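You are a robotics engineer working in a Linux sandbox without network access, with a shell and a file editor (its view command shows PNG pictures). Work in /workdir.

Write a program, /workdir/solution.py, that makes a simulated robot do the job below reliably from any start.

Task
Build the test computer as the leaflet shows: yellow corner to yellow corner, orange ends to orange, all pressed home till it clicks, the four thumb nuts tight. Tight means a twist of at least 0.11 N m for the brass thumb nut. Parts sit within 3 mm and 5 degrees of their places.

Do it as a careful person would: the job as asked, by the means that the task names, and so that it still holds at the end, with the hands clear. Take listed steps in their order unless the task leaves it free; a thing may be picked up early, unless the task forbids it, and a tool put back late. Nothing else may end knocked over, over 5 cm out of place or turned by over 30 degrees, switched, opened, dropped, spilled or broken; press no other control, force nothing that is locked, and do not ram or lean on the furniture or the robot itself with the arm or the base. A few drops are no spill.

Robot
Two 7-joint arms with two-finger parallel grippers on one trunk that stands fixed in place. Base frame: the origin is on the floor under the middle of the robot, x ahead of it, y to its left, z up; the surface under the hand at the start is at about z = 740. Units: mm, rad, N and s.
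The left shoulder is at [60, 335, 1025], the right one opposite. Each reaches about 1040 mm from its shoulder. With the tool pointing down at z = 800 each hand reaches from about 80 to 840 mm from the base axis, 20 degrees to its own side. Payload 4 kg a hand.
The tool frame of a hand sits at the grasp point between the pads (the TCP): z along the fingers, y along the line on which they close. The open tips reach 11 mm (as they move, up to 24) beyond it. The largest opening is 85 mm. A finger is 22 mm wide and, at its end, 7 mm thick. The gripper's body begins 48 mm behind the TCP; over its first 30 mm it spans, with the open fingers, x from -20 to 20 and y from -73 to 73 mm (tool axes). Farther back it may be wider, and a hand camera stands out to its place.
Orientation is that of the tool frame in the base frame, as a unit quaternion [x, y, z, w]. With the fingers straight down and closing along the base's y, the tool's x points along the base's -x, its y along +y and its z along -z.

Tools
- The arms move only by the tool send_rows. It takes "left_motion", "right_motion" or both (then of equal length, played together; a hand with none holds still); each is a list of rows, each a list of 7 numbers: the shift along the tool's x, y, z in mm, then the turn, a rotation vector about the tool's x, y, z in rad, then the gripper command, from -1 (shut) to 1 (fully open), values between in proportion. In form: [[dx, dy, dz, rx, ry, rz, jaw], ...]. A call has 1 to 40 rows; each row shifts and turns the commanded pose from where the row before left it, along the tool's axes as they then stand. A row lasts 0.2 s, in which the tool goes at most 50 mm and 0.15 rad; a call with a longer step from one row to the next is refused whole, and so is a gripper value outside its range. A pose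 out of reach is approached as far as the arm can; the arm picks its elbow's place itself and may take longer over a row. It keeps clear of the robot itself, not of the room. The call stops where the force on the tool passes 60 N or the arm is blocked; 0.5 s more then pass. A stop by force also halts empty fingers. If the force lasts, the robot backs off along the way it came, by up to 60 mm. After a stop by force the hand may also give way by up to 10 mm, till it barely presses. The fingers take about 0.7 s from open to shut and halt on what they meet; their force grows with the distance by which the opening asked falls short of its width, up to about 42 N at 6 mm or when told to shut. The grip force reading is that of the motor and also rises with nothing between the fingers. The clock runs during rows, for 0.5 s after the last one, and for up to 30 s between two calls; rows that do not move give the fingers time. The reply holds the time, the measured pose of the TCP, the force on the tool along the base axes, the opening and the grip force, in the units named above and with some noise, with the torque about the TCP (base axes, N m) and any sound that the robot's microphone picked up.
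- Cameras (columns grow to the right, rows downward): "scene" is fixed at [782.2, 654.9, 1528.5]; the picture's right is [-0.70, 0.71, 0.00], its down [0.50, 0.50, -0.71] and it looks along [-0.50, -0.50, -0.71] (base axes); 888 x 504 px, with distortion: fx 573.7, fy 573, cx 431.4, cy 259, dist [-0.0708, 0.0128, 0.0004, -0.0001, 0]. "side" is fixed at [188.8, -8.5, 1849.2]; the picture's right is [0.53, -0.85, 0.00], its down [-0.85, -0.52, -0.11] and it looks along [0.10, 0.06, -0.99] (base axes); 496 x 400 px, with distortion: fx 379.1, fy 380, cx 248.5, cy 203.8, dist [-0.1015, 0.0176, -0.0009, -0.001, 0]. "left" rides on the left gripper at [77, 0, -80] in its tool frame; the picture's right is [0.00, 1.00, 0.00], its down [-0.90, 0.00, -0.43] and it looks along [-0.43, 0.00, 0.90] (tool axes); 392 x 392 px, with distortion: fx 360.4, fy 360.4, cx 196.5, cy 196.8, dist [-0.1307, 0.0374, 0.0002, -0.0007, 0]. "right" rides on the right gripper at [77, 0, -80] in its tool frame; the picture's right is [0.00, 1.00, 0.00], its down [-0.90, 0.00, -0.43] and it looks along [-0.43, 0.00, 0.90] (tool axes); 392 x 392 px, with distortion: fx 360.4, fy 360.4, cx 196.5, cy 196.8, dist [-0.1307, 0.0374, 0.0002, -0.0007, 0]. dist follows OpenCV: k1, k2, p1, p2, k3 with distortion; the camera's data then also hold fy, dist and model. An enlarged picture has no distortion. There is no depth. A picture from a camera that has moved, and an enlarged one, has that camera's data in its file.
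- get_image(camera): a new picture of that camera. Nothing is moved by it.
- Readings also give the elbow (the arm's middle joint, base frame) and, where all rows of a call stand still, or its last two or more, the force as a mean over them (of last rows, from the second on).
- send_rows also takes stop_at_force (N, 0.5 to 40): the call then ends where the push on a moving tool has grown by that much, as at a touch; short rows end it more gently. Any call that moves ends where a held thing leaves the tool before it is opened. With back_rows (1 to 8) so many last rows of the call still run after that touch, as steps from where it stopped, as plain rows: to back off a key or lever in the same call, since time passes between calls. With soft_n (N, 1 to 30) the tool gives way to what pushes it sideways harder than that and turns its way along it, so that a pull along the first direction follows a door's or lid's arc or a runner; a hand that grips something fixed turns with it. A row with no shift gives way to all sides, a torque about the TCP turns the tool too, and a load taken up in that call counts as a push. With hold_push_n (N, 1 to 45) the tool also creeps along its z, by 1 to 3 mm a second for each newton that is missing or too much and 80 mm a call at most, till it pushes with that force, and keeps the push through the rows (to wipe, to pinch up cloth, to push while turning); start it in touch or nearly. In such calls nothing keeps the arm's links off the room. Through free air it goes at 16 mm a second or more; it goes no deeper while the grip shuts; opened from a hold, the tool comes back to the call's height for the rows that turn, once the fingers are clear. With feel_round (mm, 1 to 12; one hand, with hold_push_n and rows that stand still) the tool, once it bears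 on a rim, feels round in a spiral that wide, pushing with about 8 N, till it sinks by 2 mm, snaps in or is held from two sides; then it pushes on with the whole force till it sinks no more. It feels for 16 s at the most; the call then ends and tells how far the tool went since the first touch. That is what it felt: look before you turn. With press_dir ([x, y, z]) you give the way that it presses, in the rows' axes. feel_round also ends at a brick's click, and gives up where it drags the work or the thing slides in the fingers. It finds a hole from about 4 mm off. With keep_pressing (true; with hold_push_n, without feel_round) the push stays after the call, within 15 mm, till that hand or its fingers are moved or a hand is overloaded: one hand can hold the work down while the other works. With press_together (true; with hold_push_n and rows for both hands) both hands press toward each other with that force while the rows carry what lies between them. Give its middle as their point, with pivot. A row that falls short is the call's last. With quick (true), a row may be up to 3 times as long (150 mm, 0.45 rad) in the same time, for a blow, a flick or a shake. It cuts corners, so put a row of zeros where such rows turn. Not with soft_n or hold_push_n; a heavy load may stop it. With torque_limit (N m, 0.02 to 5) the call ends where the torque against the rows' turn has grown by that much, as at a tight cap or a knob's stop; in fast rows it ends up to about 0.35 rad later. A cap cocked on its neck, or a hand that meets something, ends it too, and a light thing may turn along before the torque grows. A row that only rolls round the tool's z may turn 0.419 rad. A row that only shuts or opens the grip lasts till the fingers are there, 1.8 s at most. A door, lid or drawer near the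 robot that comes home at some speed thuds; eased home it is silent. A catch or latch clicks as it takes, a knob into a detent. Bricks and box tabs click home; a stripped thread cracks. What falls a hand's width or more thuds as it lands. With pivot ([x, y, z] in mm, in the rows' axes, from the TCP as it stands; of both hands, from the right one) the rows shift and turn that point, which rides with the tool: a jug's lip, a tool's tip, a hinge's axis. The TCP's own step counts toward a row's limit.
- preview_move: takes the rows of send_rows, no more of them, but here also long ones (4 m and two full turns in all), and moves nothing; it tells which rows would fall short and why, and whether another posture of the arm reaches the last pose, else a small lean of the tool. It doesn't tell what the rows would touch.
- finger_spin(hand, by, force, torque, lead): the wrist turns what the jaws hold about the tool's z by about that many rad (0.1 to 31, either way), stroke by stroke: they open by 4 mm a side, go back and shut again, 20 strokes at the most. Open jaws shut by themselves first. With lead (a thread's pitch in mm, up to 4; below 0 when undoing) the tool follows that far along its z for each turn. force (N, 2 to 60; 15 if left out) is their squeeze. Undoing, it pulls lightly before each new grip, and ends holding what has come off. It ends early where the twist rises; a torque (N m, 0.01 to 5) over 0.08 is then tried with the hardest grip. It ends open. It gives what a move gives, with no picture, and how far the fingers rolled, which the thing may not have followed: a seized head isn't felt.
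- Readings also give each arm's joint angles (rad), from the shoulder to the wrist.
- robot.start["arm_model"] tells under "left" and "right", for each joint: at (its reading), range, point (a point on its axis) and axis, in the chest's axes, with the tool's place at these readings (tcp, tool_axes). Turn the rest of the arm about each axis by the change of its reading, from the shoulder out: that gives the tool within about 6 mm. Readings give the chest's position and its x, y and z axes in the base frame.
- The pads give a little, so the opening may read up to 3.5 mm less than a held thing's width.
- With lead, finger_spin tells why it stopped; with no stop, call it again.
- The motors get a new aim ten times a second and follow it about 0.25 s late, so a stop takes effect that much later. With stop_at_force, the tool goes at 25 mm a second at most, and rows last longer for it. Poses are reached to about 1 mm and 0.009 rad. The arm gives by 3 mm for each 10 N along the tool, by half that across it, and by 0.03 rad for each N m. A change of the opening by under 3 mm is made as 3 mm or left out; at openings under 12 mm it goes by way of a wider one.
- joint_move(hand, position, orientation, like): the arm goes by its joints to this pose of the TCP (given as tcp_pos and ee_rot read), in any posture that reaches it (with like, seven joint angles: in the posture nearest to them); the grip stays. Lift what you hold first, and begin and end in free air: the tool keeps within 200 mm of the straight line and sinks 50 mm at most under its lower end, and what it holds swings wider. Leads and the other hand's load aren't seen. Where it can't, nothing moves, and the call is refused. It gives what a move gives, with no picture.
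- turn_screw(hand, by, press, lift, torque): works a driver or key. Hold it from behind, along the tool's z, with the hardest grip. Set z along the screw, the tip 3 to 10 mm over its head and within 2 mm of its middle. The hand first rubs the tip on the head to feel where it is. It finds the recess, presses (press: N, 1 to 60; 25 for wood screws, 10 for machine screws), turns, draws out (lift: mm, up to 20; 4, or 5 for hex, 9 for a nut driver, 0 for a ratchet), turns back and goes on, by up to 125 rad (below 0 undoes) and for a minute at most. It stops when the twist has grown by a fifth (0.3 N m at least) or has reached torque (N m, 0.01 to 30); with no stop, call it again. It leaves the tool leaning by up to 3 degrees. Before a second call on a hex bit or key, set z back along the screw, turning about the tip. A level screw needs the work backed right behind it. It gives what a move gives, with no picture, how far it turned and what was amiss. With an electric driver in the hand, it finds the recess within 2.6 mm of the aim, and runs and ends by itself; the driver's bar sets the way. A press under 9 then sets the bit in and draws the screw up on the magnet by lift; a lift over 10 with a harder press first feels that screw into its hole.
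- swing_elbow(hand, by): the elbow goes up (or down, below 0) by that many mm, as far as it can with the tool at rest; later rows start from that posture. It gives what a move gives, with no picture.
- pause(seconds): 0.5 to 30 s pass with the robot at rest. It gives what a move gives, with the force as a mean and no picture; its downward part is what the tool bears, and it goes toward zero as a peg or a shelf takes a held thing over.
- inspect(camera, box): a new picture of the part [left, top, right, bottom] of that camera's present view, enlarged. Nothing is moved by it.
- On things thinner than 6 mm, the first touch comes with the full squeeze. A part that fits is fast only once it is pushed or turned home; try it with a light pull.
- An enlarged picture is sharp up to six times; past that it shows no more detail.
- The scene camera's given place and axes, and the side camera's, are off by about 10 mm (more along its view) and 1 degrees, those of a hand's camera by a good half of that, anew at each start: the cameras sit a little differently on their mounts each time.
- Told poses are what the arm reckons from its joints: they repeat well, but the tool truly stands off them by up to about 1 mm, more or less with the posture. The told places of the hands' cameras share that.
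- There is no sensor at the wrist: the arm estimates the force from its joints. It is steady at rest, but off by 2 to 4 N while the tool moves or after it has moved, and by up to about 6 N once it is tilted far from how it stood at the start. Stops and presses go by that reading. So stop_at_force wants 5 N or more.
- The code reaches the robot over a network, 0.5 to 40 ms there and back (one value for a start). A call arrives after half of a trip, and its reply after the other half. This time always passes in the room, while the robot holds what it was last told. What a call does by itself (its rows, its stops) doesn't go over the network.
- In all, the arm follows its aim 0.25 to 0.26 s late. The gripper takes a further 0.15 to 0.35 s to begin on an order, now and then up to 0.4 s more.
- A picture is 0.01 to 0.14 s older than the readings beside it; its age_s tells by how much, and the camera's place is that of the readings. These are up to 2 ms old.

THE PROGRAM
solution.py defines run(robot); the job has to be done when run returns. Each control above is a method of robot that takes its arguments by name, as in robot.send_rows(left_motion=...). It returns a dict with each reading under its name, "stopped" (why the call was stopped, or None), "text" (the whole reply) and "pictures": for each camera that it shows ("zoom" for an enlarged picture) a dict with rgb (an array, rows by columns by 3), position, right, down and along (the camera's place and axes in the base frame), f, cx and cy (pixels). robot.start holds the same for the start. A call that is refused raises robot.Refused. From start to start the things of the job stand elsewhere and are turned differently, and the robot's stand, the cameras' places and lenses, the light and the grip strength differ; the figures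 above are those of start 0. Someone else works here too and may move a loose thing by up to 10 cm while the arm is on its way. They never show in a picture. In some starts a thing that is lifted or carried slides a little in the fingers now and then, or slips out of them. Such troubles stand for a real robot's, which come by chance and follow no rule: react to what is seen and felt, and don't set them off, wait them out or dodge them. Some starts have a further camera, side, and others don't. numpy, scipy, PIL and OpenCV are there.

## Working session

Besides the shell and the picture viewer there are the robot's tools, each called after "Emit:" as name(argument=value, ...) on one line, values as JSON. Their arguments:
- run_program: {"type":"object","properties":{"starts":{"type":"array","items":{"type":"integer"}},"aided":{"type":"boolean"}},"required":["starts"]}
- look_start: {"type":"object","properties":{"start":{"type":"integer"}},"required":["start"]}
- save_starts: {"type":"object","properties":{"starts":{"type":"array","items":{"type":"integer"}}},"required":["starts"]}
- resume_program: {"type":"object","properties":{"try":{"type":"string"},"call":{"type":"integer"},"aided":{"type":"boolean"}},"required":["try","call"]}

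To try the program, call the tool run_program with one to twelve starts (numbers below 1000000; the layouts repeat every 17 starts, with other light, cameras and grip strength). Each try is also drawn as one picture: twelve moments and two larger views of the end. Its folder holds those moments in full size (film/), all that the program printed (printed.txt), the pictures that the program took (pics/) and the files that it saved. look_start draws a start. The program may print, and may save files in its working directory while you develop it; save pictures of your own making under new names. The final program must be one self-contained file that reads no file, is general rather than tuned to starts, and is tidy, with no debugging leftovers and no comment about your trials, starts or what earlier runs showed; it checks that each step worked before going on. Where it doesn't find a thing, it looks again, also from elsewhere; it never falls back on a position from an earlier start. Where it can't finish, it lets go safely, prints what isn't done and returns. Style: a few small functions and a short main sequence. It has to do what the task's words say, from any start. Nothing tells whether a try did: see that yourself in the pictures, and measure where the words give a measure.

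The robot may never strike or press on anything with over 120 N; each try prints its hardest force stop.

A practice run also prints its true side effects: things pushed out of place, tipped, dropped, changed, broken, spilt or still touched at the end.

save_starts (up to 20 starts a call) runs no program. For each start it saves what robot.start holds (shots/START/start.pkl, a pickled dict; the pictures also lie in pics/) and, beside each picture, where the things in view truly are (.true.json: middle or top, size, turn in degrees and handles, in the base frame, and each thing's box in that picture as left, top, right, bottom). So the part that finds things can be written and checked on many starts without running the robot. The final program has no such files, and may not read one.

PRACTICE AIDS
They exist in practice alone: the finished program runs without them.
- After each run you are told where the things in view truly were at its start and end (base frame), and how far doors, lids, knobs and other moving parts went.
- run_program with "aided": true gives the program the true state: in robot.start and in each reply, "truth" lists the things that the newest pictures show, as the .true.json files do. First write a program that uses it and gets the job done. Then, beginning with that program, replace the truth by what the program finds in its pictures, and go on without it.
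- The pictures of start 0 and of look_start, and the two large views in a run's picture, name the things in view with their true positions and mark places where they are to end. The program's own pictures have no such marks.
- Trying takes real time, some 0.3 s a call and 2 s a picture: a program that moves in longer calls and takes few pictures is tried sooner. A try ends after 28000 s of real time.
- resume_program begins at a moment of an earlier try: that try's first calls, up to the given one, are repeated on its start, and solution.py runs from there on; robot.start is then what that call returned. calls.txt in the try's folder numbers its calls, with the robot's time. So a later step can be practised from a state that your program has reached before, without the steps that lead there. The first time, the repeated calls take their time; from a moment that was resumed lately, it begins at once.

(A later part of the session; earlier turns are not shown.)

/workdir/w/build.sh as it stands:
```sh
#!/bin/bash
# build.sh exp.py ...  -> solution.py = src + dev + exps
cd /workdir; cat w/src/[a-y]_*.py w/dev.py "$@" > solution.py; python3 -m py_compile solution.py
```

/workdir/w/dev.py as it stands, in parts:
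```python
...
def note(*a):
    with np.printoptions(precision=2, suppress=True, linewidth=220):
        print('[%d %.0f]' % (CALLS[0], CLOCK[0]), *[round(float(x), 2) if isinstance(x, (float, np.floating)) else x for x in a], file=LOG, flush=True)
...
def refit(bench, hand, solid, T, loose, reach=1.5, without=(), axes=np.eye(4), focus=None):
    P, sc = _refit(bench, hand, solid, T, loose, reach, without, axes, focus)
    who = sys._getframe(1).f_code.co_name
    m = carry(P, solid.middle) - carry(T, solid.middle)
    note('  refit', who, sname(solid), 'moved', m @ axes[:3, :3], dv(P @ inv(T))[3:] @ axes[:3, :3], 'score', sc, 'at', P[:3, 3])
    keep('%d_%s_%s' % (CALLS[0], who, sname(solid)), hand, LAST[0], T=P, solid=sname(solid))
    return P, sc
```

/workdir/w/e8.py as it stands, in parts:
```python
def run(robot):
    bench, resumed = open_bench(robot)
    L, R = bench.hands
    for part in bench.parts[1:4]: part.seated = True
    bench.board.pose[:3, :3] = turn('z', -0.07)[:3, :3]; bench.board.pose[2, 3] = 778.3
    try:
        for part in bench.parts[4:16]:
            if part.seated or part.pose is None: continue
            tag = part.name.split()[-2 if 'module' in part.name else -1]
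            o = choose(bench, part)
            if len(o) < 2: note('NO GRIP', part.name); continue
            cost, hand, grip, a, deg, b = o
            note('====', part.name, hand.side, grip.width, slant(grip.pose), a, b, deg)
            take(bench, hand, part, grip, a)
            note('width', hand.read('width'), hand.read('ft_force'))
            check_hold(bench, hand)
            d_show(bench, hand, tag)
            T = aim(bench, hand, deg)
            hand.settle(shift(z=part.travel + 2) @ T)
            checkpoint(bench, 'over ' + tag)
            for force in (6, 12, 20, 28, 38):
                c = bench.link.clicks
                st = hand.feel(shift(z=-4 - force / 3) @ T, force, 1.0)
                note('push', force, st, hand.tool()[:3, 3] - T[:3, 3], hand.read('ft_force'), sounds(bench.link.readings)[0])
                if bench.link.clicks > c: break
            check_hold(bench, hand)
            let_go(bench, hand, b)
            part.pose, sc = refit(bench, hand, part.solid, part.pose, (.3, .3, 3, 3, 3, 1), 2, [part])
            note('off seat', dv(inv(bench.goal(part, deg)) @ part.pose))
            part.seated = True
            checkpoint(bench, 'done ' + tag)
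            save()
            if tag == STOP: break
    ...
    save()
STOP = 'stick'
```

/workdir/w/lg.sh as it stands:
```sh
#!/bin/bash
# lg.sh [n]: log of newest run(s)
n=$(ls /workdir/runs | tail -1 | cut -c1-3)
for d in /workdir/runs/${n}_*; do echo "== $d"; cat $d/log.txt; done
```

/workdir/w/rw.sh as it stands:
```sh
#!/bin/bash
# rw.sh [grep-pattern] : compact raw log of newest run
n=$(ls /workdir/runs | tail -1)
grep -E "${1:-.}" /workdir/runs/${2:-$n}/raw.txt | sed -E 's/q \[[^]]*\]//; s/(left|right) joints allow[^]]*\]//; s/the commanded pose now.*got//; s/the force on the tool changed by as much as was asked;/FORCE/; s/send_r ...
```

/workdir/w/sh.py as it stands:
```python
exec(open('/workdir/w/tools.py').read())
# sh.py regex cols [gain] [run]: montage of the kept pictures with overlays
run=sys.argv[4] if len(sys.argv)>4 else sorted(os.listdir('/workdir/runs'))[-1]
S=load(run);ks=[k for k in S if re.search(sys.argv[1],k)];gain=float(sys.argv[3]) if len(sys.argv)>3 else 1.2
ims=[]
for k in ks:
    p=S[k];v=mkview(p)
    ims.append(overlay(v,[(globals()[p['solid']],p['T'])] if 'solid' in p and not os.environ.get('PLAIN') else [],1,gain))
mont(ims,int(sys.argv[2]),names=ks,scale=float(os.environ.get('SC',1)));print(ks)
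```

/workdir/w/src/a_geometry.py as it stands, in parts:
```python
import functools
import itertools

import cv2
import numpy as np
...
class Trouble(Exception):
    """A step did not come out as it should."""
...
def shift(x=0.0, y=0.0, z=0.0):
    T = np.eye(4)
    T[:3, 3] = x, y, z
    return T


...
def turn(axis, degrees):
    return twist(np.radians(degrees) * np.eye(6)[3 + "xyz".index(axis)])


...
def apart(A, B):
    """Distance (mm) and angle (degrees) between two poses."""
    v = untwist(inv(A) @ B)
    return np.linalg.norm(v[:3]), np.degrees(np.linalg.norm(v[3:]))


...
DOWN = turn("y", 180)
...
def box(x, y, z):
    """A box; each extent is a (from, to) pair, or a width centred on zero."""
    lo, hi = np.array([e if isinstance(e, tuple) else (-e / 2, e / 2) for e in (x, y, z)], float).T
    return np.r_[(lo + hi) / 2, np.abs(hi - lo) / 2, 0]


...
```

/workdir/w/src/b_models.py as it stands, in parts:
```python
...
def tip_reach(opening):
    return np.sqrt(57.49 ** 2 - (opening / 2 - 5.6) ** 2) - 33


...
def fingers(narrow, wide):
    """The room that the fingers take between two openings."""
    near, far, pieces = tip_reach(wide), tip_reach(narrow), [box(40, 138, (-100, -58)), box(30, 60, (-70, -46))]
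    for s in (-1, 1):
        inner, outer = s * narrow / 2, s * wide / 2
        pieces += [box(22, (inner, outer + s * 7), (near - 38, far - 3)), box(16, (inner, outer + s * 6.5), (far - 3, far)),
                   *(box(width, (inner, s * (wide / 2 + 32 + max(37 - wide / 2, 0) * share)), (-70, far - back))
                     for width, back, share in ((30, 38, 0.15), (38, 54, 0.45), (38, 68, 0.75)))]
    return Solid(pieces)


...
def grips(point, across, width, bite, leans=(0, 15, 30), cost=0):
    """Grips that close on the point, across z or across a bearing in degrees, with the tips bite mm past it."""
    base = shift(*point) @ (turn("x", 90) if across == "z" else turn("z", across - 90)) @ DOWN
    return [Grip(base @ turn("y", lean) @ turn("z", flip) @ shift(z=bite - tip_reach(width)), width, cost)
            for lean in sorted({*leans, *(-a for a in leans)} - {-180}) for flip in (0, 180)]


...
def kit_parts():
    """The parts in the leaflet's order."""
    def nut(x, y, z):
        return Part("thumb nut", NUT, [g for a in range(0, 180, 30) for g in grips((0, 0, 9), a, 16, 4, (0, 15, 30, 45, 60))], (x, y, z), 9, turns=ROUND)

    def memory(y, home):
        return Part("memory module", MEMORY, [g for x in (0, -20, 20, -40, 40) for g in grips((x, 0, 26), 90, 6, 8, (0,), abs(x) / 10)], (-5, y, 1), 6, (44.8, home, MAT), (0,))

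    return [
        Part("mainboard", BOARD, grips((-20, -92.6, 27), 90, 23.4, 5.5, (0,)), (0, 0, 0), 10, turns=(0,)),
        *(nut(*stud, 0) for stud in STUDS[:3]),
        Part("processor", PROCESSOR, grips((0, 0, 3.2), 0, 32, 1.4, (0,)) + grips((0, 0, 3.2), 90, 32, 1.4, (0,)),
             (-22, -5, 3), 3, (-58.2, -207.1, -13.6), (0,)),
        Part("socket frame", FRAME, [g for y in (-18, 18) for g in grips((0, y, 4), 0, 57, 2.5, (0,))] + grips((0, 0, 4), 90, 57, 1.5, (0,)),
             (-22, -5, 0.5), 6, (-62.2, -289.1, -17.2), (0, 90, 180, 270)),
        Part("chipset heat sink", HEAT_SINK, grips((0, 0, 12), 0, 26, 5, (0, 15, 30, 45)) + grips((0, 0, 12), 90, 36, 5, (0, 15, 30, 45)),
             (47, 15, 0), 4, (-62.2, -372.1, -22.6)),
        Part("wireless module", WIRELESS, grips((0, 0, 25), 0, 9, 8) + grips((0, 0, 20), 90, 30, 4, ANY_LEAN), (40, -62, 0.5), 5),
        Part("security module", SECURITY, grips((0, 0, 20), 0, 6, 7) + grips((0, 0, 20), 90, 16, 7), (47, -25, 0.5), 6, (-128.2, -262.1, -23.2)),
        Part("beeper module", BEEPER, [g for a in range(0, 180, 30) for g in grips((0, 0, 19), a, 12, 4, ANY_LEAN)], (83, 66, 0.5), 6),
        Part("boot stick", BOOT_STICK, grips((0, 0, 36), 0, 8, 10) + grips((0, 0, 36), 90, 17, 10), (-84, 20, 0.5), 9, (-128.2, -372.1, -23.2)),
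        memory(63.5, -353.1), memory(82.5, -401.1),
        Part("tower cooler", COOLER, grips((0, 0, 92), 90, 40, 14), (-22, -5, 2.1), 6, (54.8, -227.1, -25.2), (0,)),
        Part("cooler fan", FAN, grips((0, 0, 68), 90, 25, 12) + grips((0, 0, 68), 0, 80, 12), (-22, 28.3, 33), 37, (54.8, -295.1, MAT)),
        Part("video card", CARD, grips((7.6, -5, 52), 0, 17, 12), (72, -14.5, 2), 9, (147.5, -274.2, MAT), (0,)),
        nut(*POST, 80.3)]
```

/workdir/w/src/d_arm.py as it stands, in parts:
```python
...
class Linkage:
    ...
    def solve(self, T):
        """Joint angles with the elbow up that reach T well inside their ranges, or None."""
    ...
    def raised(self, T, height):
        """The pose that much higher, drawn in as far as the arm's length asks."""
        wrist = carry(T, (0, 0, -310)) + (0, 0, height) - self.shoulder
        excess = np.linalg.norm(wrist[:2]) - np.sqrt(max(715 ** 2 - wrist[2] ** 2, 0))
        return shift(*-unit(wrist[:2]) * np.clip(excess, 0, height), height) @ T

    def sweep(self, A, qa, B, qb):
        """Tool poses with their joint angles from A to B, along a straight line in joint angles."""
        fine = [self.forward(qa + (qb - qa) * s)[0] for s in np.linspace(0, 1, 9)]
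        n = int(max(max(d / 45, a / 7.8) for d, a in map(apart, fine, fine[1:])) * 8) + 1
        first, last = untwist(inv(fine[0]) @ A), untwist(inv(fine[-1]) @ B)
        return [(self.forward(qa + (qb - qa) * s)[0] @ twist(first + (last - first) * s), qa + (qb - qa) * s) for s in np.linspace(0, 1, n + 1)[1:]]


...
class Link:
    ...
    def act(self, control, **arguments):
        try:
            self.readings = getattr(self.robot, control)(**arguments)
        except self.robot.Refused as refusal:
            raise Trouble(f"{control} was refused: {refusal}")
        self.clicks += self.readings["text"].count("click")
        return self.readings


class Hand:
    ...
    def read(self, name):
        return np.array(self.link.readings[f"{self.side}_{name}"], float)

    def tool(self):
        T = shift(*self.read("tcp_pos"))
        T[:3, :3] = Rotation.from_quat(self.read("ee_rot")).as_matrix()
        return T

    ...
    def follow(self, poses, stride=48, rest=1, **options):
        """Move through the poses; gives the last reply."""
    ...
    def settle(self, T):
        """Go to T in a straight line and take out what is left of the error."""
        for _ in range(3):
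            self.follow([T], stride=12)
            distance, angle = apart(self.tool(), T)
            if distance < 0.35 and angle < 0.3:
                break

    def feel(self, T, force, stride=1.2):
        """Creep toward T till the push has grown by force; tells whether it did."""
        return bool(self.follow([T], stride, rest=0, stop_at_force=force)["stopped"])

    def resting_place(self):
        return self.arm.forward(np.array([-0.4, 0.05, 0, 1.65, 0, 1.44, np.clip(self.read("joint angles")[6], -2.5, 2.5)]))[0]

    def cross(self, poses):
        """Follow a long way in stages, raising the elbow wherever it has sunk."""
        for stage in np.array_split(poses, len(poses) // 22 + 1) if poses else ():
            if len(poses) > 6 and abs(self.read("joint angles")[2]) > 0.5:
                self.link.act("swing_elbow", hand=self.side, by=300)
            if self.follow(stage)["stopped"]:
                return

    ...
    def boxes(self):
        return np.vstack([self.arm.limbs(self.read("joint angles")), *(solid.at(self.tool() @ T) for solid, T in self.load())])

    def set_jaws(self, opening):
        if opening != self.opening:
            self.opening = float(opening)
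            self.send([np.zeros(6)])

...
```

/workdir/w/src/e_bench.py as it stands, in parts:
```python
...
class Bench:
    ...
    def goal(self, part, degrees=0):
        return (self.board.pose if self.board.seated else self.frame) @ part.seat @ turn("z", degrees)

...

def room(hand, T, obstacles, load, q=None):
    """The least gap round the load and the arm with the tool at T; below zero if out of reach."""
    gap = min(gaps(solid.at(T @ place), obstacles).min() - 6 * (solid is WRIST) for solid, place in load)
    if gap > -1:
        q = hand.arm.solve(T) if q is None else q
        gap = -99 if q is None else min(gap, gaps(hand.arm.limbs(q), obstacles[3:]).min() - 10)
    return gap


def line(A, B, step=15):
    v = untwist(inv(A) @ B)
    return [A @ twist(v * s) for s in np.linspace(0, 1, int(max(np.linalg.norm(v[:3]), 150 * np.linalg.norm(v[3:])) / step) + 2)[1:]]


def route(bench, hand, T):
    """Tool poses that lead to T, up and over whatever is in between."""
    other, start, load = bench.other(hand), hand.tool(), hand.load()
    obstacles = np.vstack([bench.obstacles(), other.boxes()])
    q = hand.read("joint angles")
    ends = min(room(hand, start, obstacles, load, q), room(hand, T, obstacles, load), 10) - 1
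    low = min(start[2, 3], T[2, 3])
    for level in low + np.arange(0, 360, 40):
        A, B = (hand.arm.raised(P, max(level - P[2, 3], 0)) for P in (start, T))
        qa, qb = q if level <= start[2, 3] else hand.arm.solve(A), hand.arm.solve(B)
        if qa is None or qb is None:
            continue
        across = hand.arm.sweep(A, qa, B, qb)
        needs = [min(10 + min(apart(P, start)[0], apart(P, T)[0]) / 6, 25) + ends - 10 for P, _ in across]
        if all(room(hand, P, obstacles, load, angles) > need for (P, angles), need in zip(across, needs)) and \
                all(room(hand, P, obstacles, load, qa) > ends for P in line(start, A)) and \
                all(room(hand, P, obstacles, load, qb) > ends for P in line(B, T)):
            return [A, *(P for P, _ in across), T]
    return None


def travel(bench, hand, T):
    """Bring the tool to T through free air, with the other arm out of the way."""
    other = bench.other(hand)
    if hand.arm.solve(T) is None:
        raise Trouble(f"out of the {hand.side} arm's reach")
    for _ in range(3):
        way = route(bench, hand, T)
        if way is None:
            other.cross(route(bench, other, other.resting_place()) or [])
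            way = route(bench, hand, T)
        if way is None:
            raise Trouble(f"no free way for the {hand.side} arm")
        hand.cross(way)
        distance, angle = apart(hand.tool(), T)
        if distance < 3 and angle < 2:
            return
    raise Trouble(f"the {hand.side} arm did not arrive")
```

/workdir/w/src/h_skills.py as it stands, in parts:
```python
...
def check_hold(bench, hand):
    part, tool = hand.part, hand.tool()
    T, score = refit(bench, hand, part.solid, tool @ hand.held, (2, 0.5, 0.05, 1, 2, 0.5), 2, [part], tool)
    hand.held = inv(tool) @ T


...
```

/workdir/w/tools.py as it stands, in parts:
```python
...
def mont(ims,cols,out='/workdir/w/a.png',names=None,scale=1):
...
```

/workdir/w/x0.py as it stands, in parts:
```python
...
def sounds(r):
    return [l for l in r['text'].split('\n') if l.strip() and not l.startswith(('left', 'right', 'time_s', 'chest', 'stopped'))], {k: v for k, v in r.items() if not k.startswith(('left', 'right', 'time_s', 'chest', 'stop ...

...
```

```bash
cd /workdir; w/lg.sh | cut -c1-200
```

```text
== /workdir/runs/020_start13
[0 0] resumed /workdir/runs/013_start13/state_28_28.30.pkl 28.3
[28 0] ==== processor left 32 0.0 46 46 0
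[31 32]   refit take PROCESSOR moved [0.83 0.26 0.  ] [ 0.08  0.39 -0.11] score 0.62 at [ 340.81 -189.74  764.6 ]
[38 40] width 32.8 [-0.4 -0.5 -1.9]
[39 40]   refit check_hold PROCESSOR moved [-0.08  0.03 -0.  ] [-0.05 -0.6  -0.14] score 0.53 at [ 340.84 -189.86  808.2 ]
[53 64]   refit check_hold PROCESSOR moved [-0.05 -0.05  0.  ] [-0.14 -0.08 -0.09] score 0.48 at [376.89  12.19 802.3 ]
[54 64]   refit aim BOARD moved [-0.03 -0.14  0.11] [ 0.02 -0.02  0.01] score 0.5 at [398.88  17.34 778.41]
[58 68] CHECKPOINT over processor call 58
[59 71] push 6 True [ 0.08 -0.25 -0.2 ] [-0.1  0.2  1. ] []
[60 73] push 12 True [ 0.08 -0.35 -0.2 ] [-0.3  0.5  1.5] []
[61 76] push 20 True [ 0.48 -0.75 -0.2 ] [-0.8  1.3  1.6] []
[62 79] push 28 False [ 0.68  0.05 -0.6 ] [-3.4  2.5 23.7] []
[63 83] push 38 False [ 0.68 -0.65 -1.2 ] [-9.6  9.4 54.5] []
[64 83]   refit check_hold PROCESSOR moved [-0.34  0.07 -0.  ] [-0.38 -0.35 -0.02] score 0.76 at [378.    11.67 780.2 ]
[68 87]   refit run PROCESSOR moved [-0.33  0.36  1.03] [0.12 0.15 0.03] score 0.64 at [377.67  12.04 781.22]
[68 87] off seat [ 0.79 -0.32 -0.17  0.2  -0.4   0.1 ]
[69 88] CHECKPOINT done processor call 69
[69 88] ==== socket frame left 57 0.0 71 71 0
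[72 93]   refit take FRAME moved [ 0.45  0.26 -0.  ] [-0.18  0.04  0.07] score 0.67 at [ 336.44 -271.75  761.  ]
[79 102] width 57.3 [0.3 1.8 0. ]
[80 102]   refit check_hold FRAME moved [ 0.07  0.15 -0.01] [-0.43 -0.36  0.13] score 0.66 at [ 336.79 -271.78  806.98]
[94 122]   refit check_hold FRAME moved [-0.12  0.02 -0.01] [-0.07 -0.35  0.02] score 0.64 at [375.95  12.89 803.86]
[95 122]   refit aim BOARD moved [-0.14  0.16  0.05] [0.05 0.02 0.05] score 0.62 at [398.73  17.52 778.46]
[99 126] CHECKPOINT over frame call 99
[100 128] push 6 True [-0.11 -0.44  1.21] [-0.8  0.8  1.7] []
[101 130] push 12 True [ 0.19 -0.54  1.11] [-1.3  1.4  2.8] []
[102 134] push 20 True [ 0.09 -0.24  0.31] [-0.8  0.6  3.4] []
[103 137] push 28 False [ 0.49 -0.64 -1.39] [-4.9  5.3 28.7] []
[104 141] push 38 True [ 0.59 -0.24 -0.89] [-2.4  1.2  4.7] ['stops so far: 1, the hardest at 62 N']
[105 141]   refit check_hold FRAME moved [-1.63  0.45 -0.  ] [ 0.36 -0.43 -0.19] score 0.43 at [376.68  13.99 778.  ]
[109 145]   refit run FRAME moved [ 0.08 -0.43 -0.84] [ 2.62 -0.44 -0.2 ] score 0.56 at [376.79  13.72 777.16]
[109 145] off seat [ 0.05  1.2  -1.79  3.2  -0.46 -0.29]
[110 146] CHECKPOINT done frame call 110
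[110 146] ==== chipset heat sink right 36 15.0 50 45.0 0
[113 151]   refit take HEAT_SINK moved [-0.74  0.11  0.01] [-0.02  0.48  0.11] score 0.73 at [ 335.19 -354.89  755.61]
[120 160] width 36.0 [0.8 0.  0.1]
[121 160]   refit check_hold HEAT_SINK moved [-0.19 -0.02 -0.01] [ 0.32 -0.04 -0.17] score 0.65 at [ 335.56 -355.17  799.58]
[135 183]   refit check_hold HEAT_SINK moved [ 0.04 -0.04 -0.01] [-0.04  0.04 -0.05] score 0.71 at [447.34  31.6  800.07]
[136 183]   refit aim BOARD moved [-0.32 -0.25  0.05] [ 0.02 -0.02  0.01] score 0.62 at [398.42  17.27 778.51]
[140 187] CHECKPOINT over sink call 140
[141 189] push 6 True [-0.43 -0.08  1.06] [1.5 0.8 2. ] ['stops so far: 1, the hardest at 62 N']
[142 192] push 12 True [-0.33  0.12  0.96] [0.6 0.3 2.1] ['stops so far: 1, the hardest at 62 N']
[143 195] push 20 True [-0.23  0.12  0.86] [0.3 0.1 2. ] ['stops so far: 1, the hardest at 62 N']
[144 198] push 28 False [-0.53  0.12 -0.74] [-6.2 -5.5 25.2] ['heard: snap', 'stops so far: 1, the hardest at 62 N']
[145 202] push 38 False [ 0.07  0.12 -3.34] [-11.1 -10.6  48.9] ['stops so far: 1, the hardest at 62 N']
[146 202]   refit check_hold HEAT_SINK moved [-0.85 -0.03 -0.  ] [-0.19 -2.48  0.08] score 0.65 at [444.48  32.45 775.4 ]
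[150 206]   refit run HEAT_SINK moved [-0.03  0.02 -0.83] [ 0.19  0.4  -0.34] score 0.65 at [444.38  32.5  774.58]
[150 206] off seat [-1.04  0.22 -3.97  0.13  2.49 -0.34]
[151 207] CHECKPOINT done sink call 151
[151 207] ==== security module left 6 0.0 20 20 0
[156 219]   refit take SECURITY moved [ 0.24 -0.01 -0.  ] [0.3  0.01 0.39] score 0.58 at [ 270.24 -244.94  755.  ]
[163 228] width 6.0 [ 0.  -0.2  0.2]
[164 228]   refit check_hold SECURITY moved [-0.27 -0.22 -0.  ] [-0.49  0.44 -0.04] score 0.43 at [ 269.74 -244.1   801.3 ]
[177 248]   refit check_hold SECURITY moved [-0.02 -0.03 -0.  ] [-0.06  0.15 -0.05] score 0.35 at [446.73  -7.46 802.91]
[178 248]   refit aim BOARD moved [0.83 0.18 0.01] [-0.   -0.01  0.05] score 0.59 at [399.25  17.45 778.52]
[182 252] CHECKPOINT over security call 182
[183 255] push 6 True [-0.28 -0.34  5.  ] [-0.6  0.1  1.6] ['stops so far: 1, the hardest at 62 N']
[184 258] push 12 True [-0.38 -0.04  2.9 ] [-1.4  0.2  1.5] ['stops so far: 1, the hardest at 62 N']
[185 261] push 20 True [-0.38  0.26 -0.5 ] [-1.1  1.   2.7] ['heard: snap', 'stops so far: 1, the hardest at 62 N']
[186 264] push 28 False [-0.28 -0.14 -0.9 ] [-5.6  3.8 24.5] ['stops so far: 1, the hardest at 62 N']
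[187 268] push 38 False [-0.18 -1.44 -6.7 ] [-9.5  7.9 42.9] ['stops so far: 1, the hardest at 62 N']
[188 268]   refit check_hold SECURITY moved [-0.42 -0.   -0.  ] [ 0.23 -0.05 -0.21] score 0.32 at [446.35  -8.57 772.32]
[192 272]   refit run SECURITY moved [-0.32 -0.02  1.  ] [ 0.07 -2.    0.06] score 0.36 at [446.52  -8.58 773.33]
[192 272] off seat [ 0.24 -1.08 -5.68  0.01 -2.54  0.3 ]
[193 273] CHECKPOINT done security call 193
[193 273] ==== boot stick right 17 15.0 31 31 0
[196 277]   refit take BOOT_STICK moved [-0.11  0.2   0.01] [ 0.15 -0.57  0.31] score 0.59 at [ 270.12 -354.74  755.01]
[203 286] width 17.2 [0.8 0.2 0.4]
[204 286]   refit check_hold BOOT_STICK moved [-0.35 -0.01  0.  ] [-0.03  0.    0.06] score 0.52 at [ 269.25 -354.21  803.2 ]
[207 290] Traceback (most recent call last):
  File "solution.py", line 1030, in run
    d_show(bench, hand, tag)
    ~~~~~~^^^^^^^^^^^^^^^^^^
  File "solution.py", line 999, in d_show
    if first: travel(bench, hand, best[1])
              ~~~~~~^^^^^^^^^^^^^^^^^^^^^^
  File "solution.py", line 712, in travel
    raise Trouble(f"the {hand.side} arm did not arrive")
<run_path>.Trouble: the right arm did not arrive
```

```bash
cd /workdir; python3 w/sh.py 'side|_run_' 6; w/rw.sh | sed -n '/^\[100 /,/^\[108 /p;/^\[205 /,$p'; ls runs/00[1-4]*/pics | head -60
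```

```text
['processor_side0', 'processor_side1', '68_run_PROCESSOR', 'frame_side0', 'frame_sidez0', 'frame_side1', 'frame_sidez1', '109_run_FRAME', 'sink_side0', 'sink_side1', '150_run_HEAT_SINK', 'security_side0', 'security_side1', '192_run_SECURITY']
[100 128.3] l 15 {'stop_at_force': 6} [376.6, 30.5, 800.9] F [-0.8, 0.8, 1.7] M [-0.12, -0.11, 0.45] w 57.3 35.9   stopped in row 9 (left hand): FORCE 
[101 130.5] l 10 {'stop_at_force': 12} [376.9, 30.4, 800.8] F [-1.3, 1.4, 2.8] M [-0.2, -0.38, 0.25] w 57.3 35.6   stopped in row 8 (left hand): FORCE 
[102 133.6] l 12 {'stop_at_force': 20} [376.8, 30.7, 800.0] F [-0.8, 0.6, 3.4] M [-0.08, -0.16, 0.32] w 57.3 35.5   stopped in row 12 (left hand): FORCE 
[103 136.9] l 14 {'stop_at_force': 28} [377.2, 30.3, 798.3] F [-4.9, 5.3, 28.7] M [0.05, 0.17, 0.11] w 56.8 36.0  
[104 141.0] l 16 {'stop_at_force': 38} [377.3, 30.7, 798.8] F [-2.4, 1.2, 4.7] M [0.04, -0.16, 0.3] w 56.8 35.7   stops so far: 1, the hardest at 62 N stopped in row 16 (left hand): the force on the tool passed its limit at 62 N (the readings are from after th
[106 142.9] l 1  [377.0, 30.8, 799.0] F [-0.7, -0.2, 0.1] M [0.08, -0.15, 0.22] w 71.3 0.1   stops so far: 1, the hardest at 62 N
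[107 143.9] l 2  [378.5, 30.4, 809.2] F [-0.7, 0.1, -0.7] M [-0.32, -0.14, 0.19] w 71.3 0.0   stops so far: 1, the hardest at 62 N
[108 145.2] l 4  [377.1, 31.2, 849.3] F [0.1, -0.3, 0.3] M [0.06, 0.11, 0.28] w 71.3 0.0   stops so far: 1, the hardest at 62 N
[205 288.9] r 11  [486.2, -78.1, 1044.9] F [3.1, -11.6, -5.7] M [-0.47, -0.07, 0.02] w 17.2 35.7   stops so far: 1, the hardest at 62 N
[206 289.7] r 2  [486.0, -77.5, 1045.6] F [3.1, -12.3, -5.2] M [-0.42, -0.09, 0.07] w 17.2 35.9  right hand out of reach, approached as far as the arm can: row 1 (row 1: the arm would meet the other arm; short by 8.0 mm and 0.017 rad)  stops so far: 1, the har
[207 290.5] r 2  [486.2, -77.5, 1045.2] F [3.4, -12.5, -4.9] M [-0.42, -0.07, 0.06] w 17.2 35.9  right hand out of reach, approached as far as the arm can: row 1 (row 1: the arm would meet the other arm; short by 8.0 mm and 0.017 rad)  stops so far: 1, the har
runs/002_start0/pics:
000_left.json
000_left.png
000_right.json
000_right.png
000_scene.json
000_scene.png
000_side.json
000_side.png
002_left.json
002_left.png
003_zoom.json
003_zoom.png
004_zoom.json
004_zoom.png
005_zoom.json
005_zoom.png
006_zoom.json
006_zoom.png
007_zoom.json
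007_zoom.png
008_zoom.json
008_zoom.png
009_zoom.json
009_zoom.png
010_zoom.json
010_zoom.png
011_zoom.json
011_zoom.png

runs/003_start0/pics:
000_left.json
000_left.png
000_right.json
000_right.png
000_scene.json
000_scene.png
000_side.json
000_side.png
002_left.json
002_left.png
004_left.json
004_left.png
005_zoom.json
005_zoom.png
006_zoom.json
006_zoom.png
007_zoom.json
007_zoom.png
008_zoom.json
008_zoom.png
009_zoom.json
009_zoom.png
010_zoom.json
010_zoom.png
011_zoom.json
011_zoom.png
012_zoom.json
012_zoom.png
013_zoom.json
```

View /workdir/w/a.png

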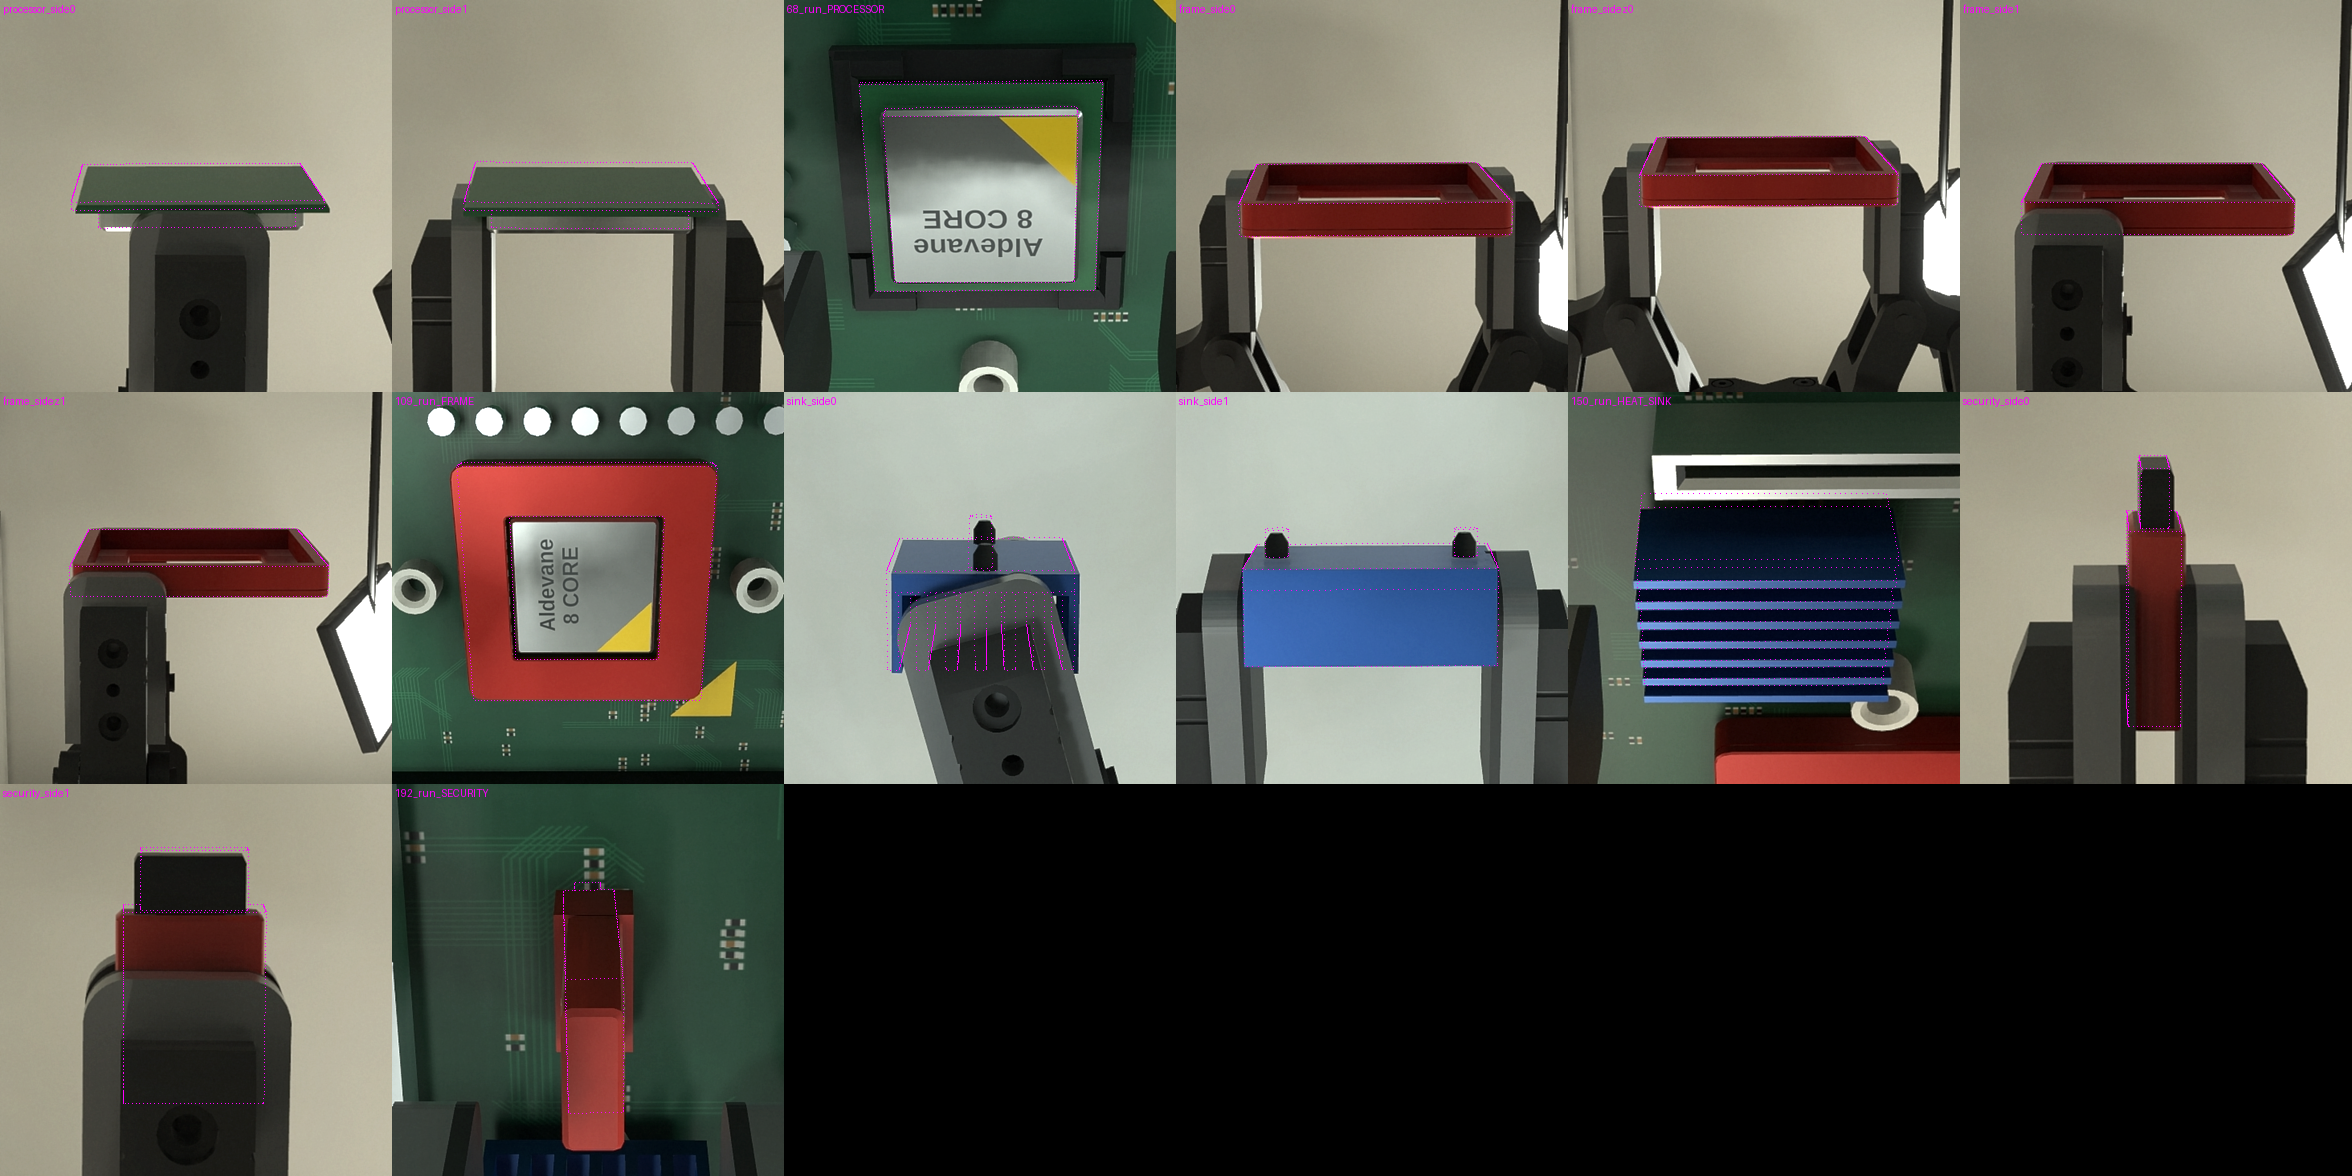

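```bash
cd /workdir; python3 - <<'EOF'
exec(open('/workdir/w/tools.py').read())
fs=sorted(glob.glob('runs/003_start0/pics/*zoom.png'));print(len(fs))
ims=[np.array(Image.open(f).convert('RGB').rotate(180)) for f in fs[:20]]
mont(ims,5,names=[f[-12:] for f in fs])
EOF
```

```text
20
```

View /workdir/w/a.png

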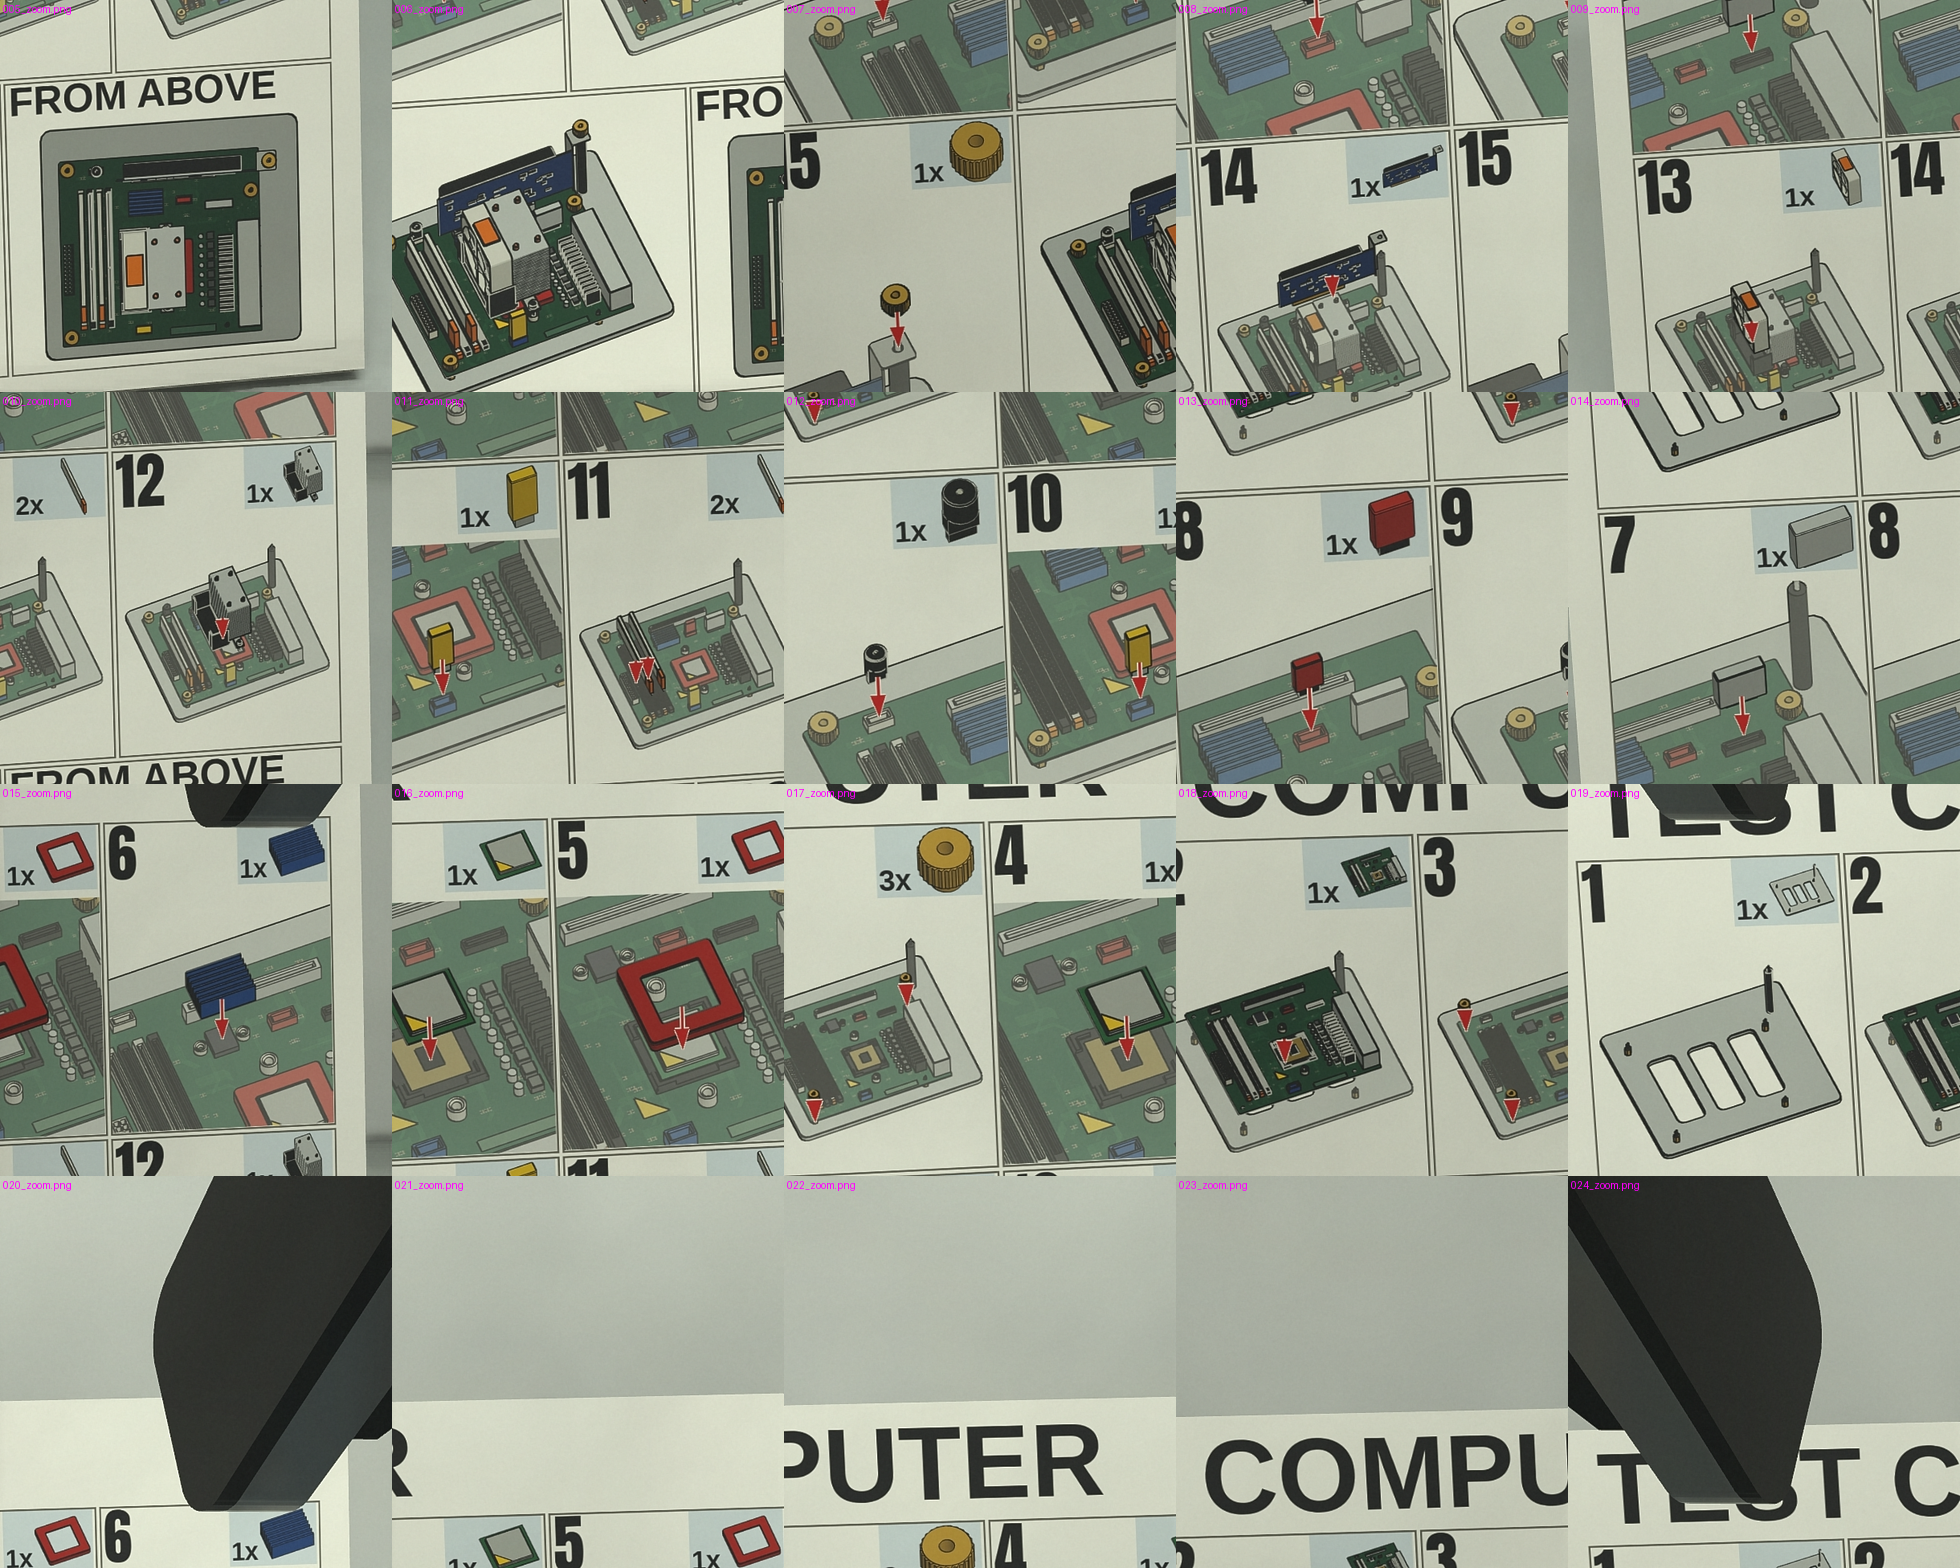

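```bash
cd /workdir; python3 - <<'EOF'
p='/workdir/w/src/b_models.py'; s=open(p).read()
s=s.replace('''box(16, (inner, outer + s * 6.5), (far - 3, far)),
''','''box(16, (inner, outer + s * 6.5), (far - 3, far)),
                   box(15, (inner, outer + s * 11), (near - 38, far - 6.5)), box(15, (inner, outer + s * 13.2), (near - 38, far - 9.5)),
''').replace("box(22, (inner, outer + s * 7), (near - 38, far - 3))","box(22, (inner, outer + s * 6.5), (near - 38, far - 3))")
s=s.replace("[g for x in (0, -20, 20, -40, 40) for g in grips((x, 0, 26), 90, 6, 8, (0,), abs(x) / 10)]","[g for x in (0, -20, 20, -40, 40) for bite in (5.5, 12) for g in grips((x, 0, 35), 90, 6, bite, (0,), abs(x) / 10 + 6 / bite)]")
s=s.replace("(-22, -5, 0.5), 6, (-62.2","(-22, -5, 1.7), 5, (-62.2")
open(p,'w').write(s)
p='/workdir/w/src/d_arm.py'; s=open(p).read()
s=s.replace('''self.readings["text"].count("click")''','''len(re.findall("snap|click", str(self.readings.get("heard"))))''')
open(p,'w').write(s)
p='/workdir/w/src/a_geometry.py'; s=open(p).read()
s=s.replace("import itertools\n","import itertools\nimport re\n")
open(p,'w').write(s)

p='/workdir/w/src/e_bench.py'; s=open(p).read()
a=s.index('def route(')
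s=s[:a]+'''def route(bench, hand, T):
    """Tool poses that lead to T, up and over whatever is in between; None if there is no such way."""
    start, load, q, obstacles = hand.tool(), hand.load(), hand.read("joint angles"), bench.obstacles()
    other = bench.other(hand).boxes()
    tight = [min(room(hand, P, obstacles, load, angles), 10) - 1 for P, angles in ((start, q), (T, None))]
    parted = min(room(hand, start, other, load, q) - 1, 25)

    def free(P, angles):
        need = min(25, *(gap + max(apart(P, end)[0] - 15, 0) / 8 for gap, end in zip(tight, (start, T))))
        return room(hand, P, obstacles, load, angles) > need and room(hand, P, other, load, angles, 0) > parted

    for level in min(start[2, 3], T[2, 3]) + np.arange(0, 360, 30):
        A, B = (hand.arm.raised(P, max(level - P[2, 3], 0)) for P in (start, T))
        qa, qb = q if level <= start[2, 3] else hand.arm.solve(A), hand.arm.solve(B)
        if qa is not None and qb is not None:
            across = hand.arm.sweep(A, qa, B, qb)
            if all(free(*step) for step in across + [(P, qa) for P in line(start, A)] + [(P, qb) for P in line(B, T)]):
                return [A, *(P for P, _ in across), T]
    return None


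def travel(bench, hand, T):
    """Bring the tool to T through free air, with the other arm out of the way."""
    other = bench.other(hand)
    if hand.arm.solve(T) is None:
        raise Trouble(f"out of the {hand.side} arm's reach")
    for _ in range(3):
        way = route(bench, hand, T)
        if way is None:
            other.cross(route(bench, other, other.resting_place()) or [])
            way = route(bench, hand, T)
        if way is None:
            raise Trouble(f"no free way for the {hand.side} arm")
        hand.cross(way)
        distance, angle = apart(hand.tool(), T)
        if distance < 3 and angle < 2:
            return
    raise Trouble(f"the {hand.side} arm did not arrive")
'''
s=s.replace("def room(hand, T, obstacles, load, q=None):","def room(hand, T, obstacles, load, q=None, own=3):").replace("obstacles[3:]","obstacles[own:]")
s=s.replace("parted = min(room(hand, start, other, load, q) - 1, 25)","parted = min(room(hand, start, other, load, q, 0) - 1, 25)")
open(p,'w').write(s)

p='/workdir/w/e8.py'; s=open(p).read()
s=s.replace('''        for part in bench.parts[4:16]:''','''        if FRAME_TEST:
            part = bench.parts[5]; hand = L
            part.pose = bench.goal(part)
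            T = part.pose @ shift(z=6.8 + tip_reach(39)) @ turn('z', 90) @ DOWN
            if L.arm.solve(T) is None: T = T @ turn('z', 180)
            travel(bench, hand, shift(z=15) @ T); hand.set_jaws(39); hand.settle(shift(z=4) @ T)
            for force in (6, 20, 36):
                st = hand.feel(shift(z=-6 - force / 1.6) @ T, force, 1.0)
                note('push', force, st, hand.tool()[:3, 3] - T[:3, 3], hand.read('width'), hand.read('ft_force'), sounds(bench.link.readings))
            hand.follow([shift(z=50) @ T], rest=2)
            part.pose, sc = refit(bench, hand, part.solid, part.pose, (.3, .3, 3, 3, 3, 1), 2, [part])
            for k in (6, 8): bench.parts[k].pose = bench.goal(bench.parts[k])
        for part in bench.parts[4:16]:''')
s=s.replace("z=-4 - force / 3","z=-4 - force / 1.6").replace("(6, 12, 20, 28, 38)","(6, 12, 18, 24, 30, 38)").replace("STOP = 'stick'","STOP = 'none'; FRAME_TEST = 1")
s=s.replace("            check_hold(bench, hand)\n            let_go","            let_go")
s=s.replace("if bench.link.clicks > c: break","if 'snap' in bench.link.readings['text']: note(repr(bench.link.readings.get('heard'))); break")
open(p,'w').write(s)
EOF
python3 w/t9.py 13 | tail -7; w/build.sh w/x0.py w/e8.py
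```

```text
boot stick         0.21 3.35 left 8 [-0.    3.74 49.97] 15 22 0 22
memory module      0.14 7.36 right 6 [-0.    0.   53.93] 0 15.0 0 20
memory module      0.19 7.12 right 6 [-0.    0.   53.93] 0 20 0 15.0
tower cooler       0.07 2.26 left 40 [ -0.     0.   100.66] 0 54 0 54
cooler fan         0.31 6.82 right 80 [-0.    0.   69.06] 0 85 180 85
video card         0.18 6.79 right 17 [  7.6  -11.21  62.75] 30 31 0 31
thumb nut          1.39 3.18 right 16 [-0.    0.   29.44] 0 30 0 30
```

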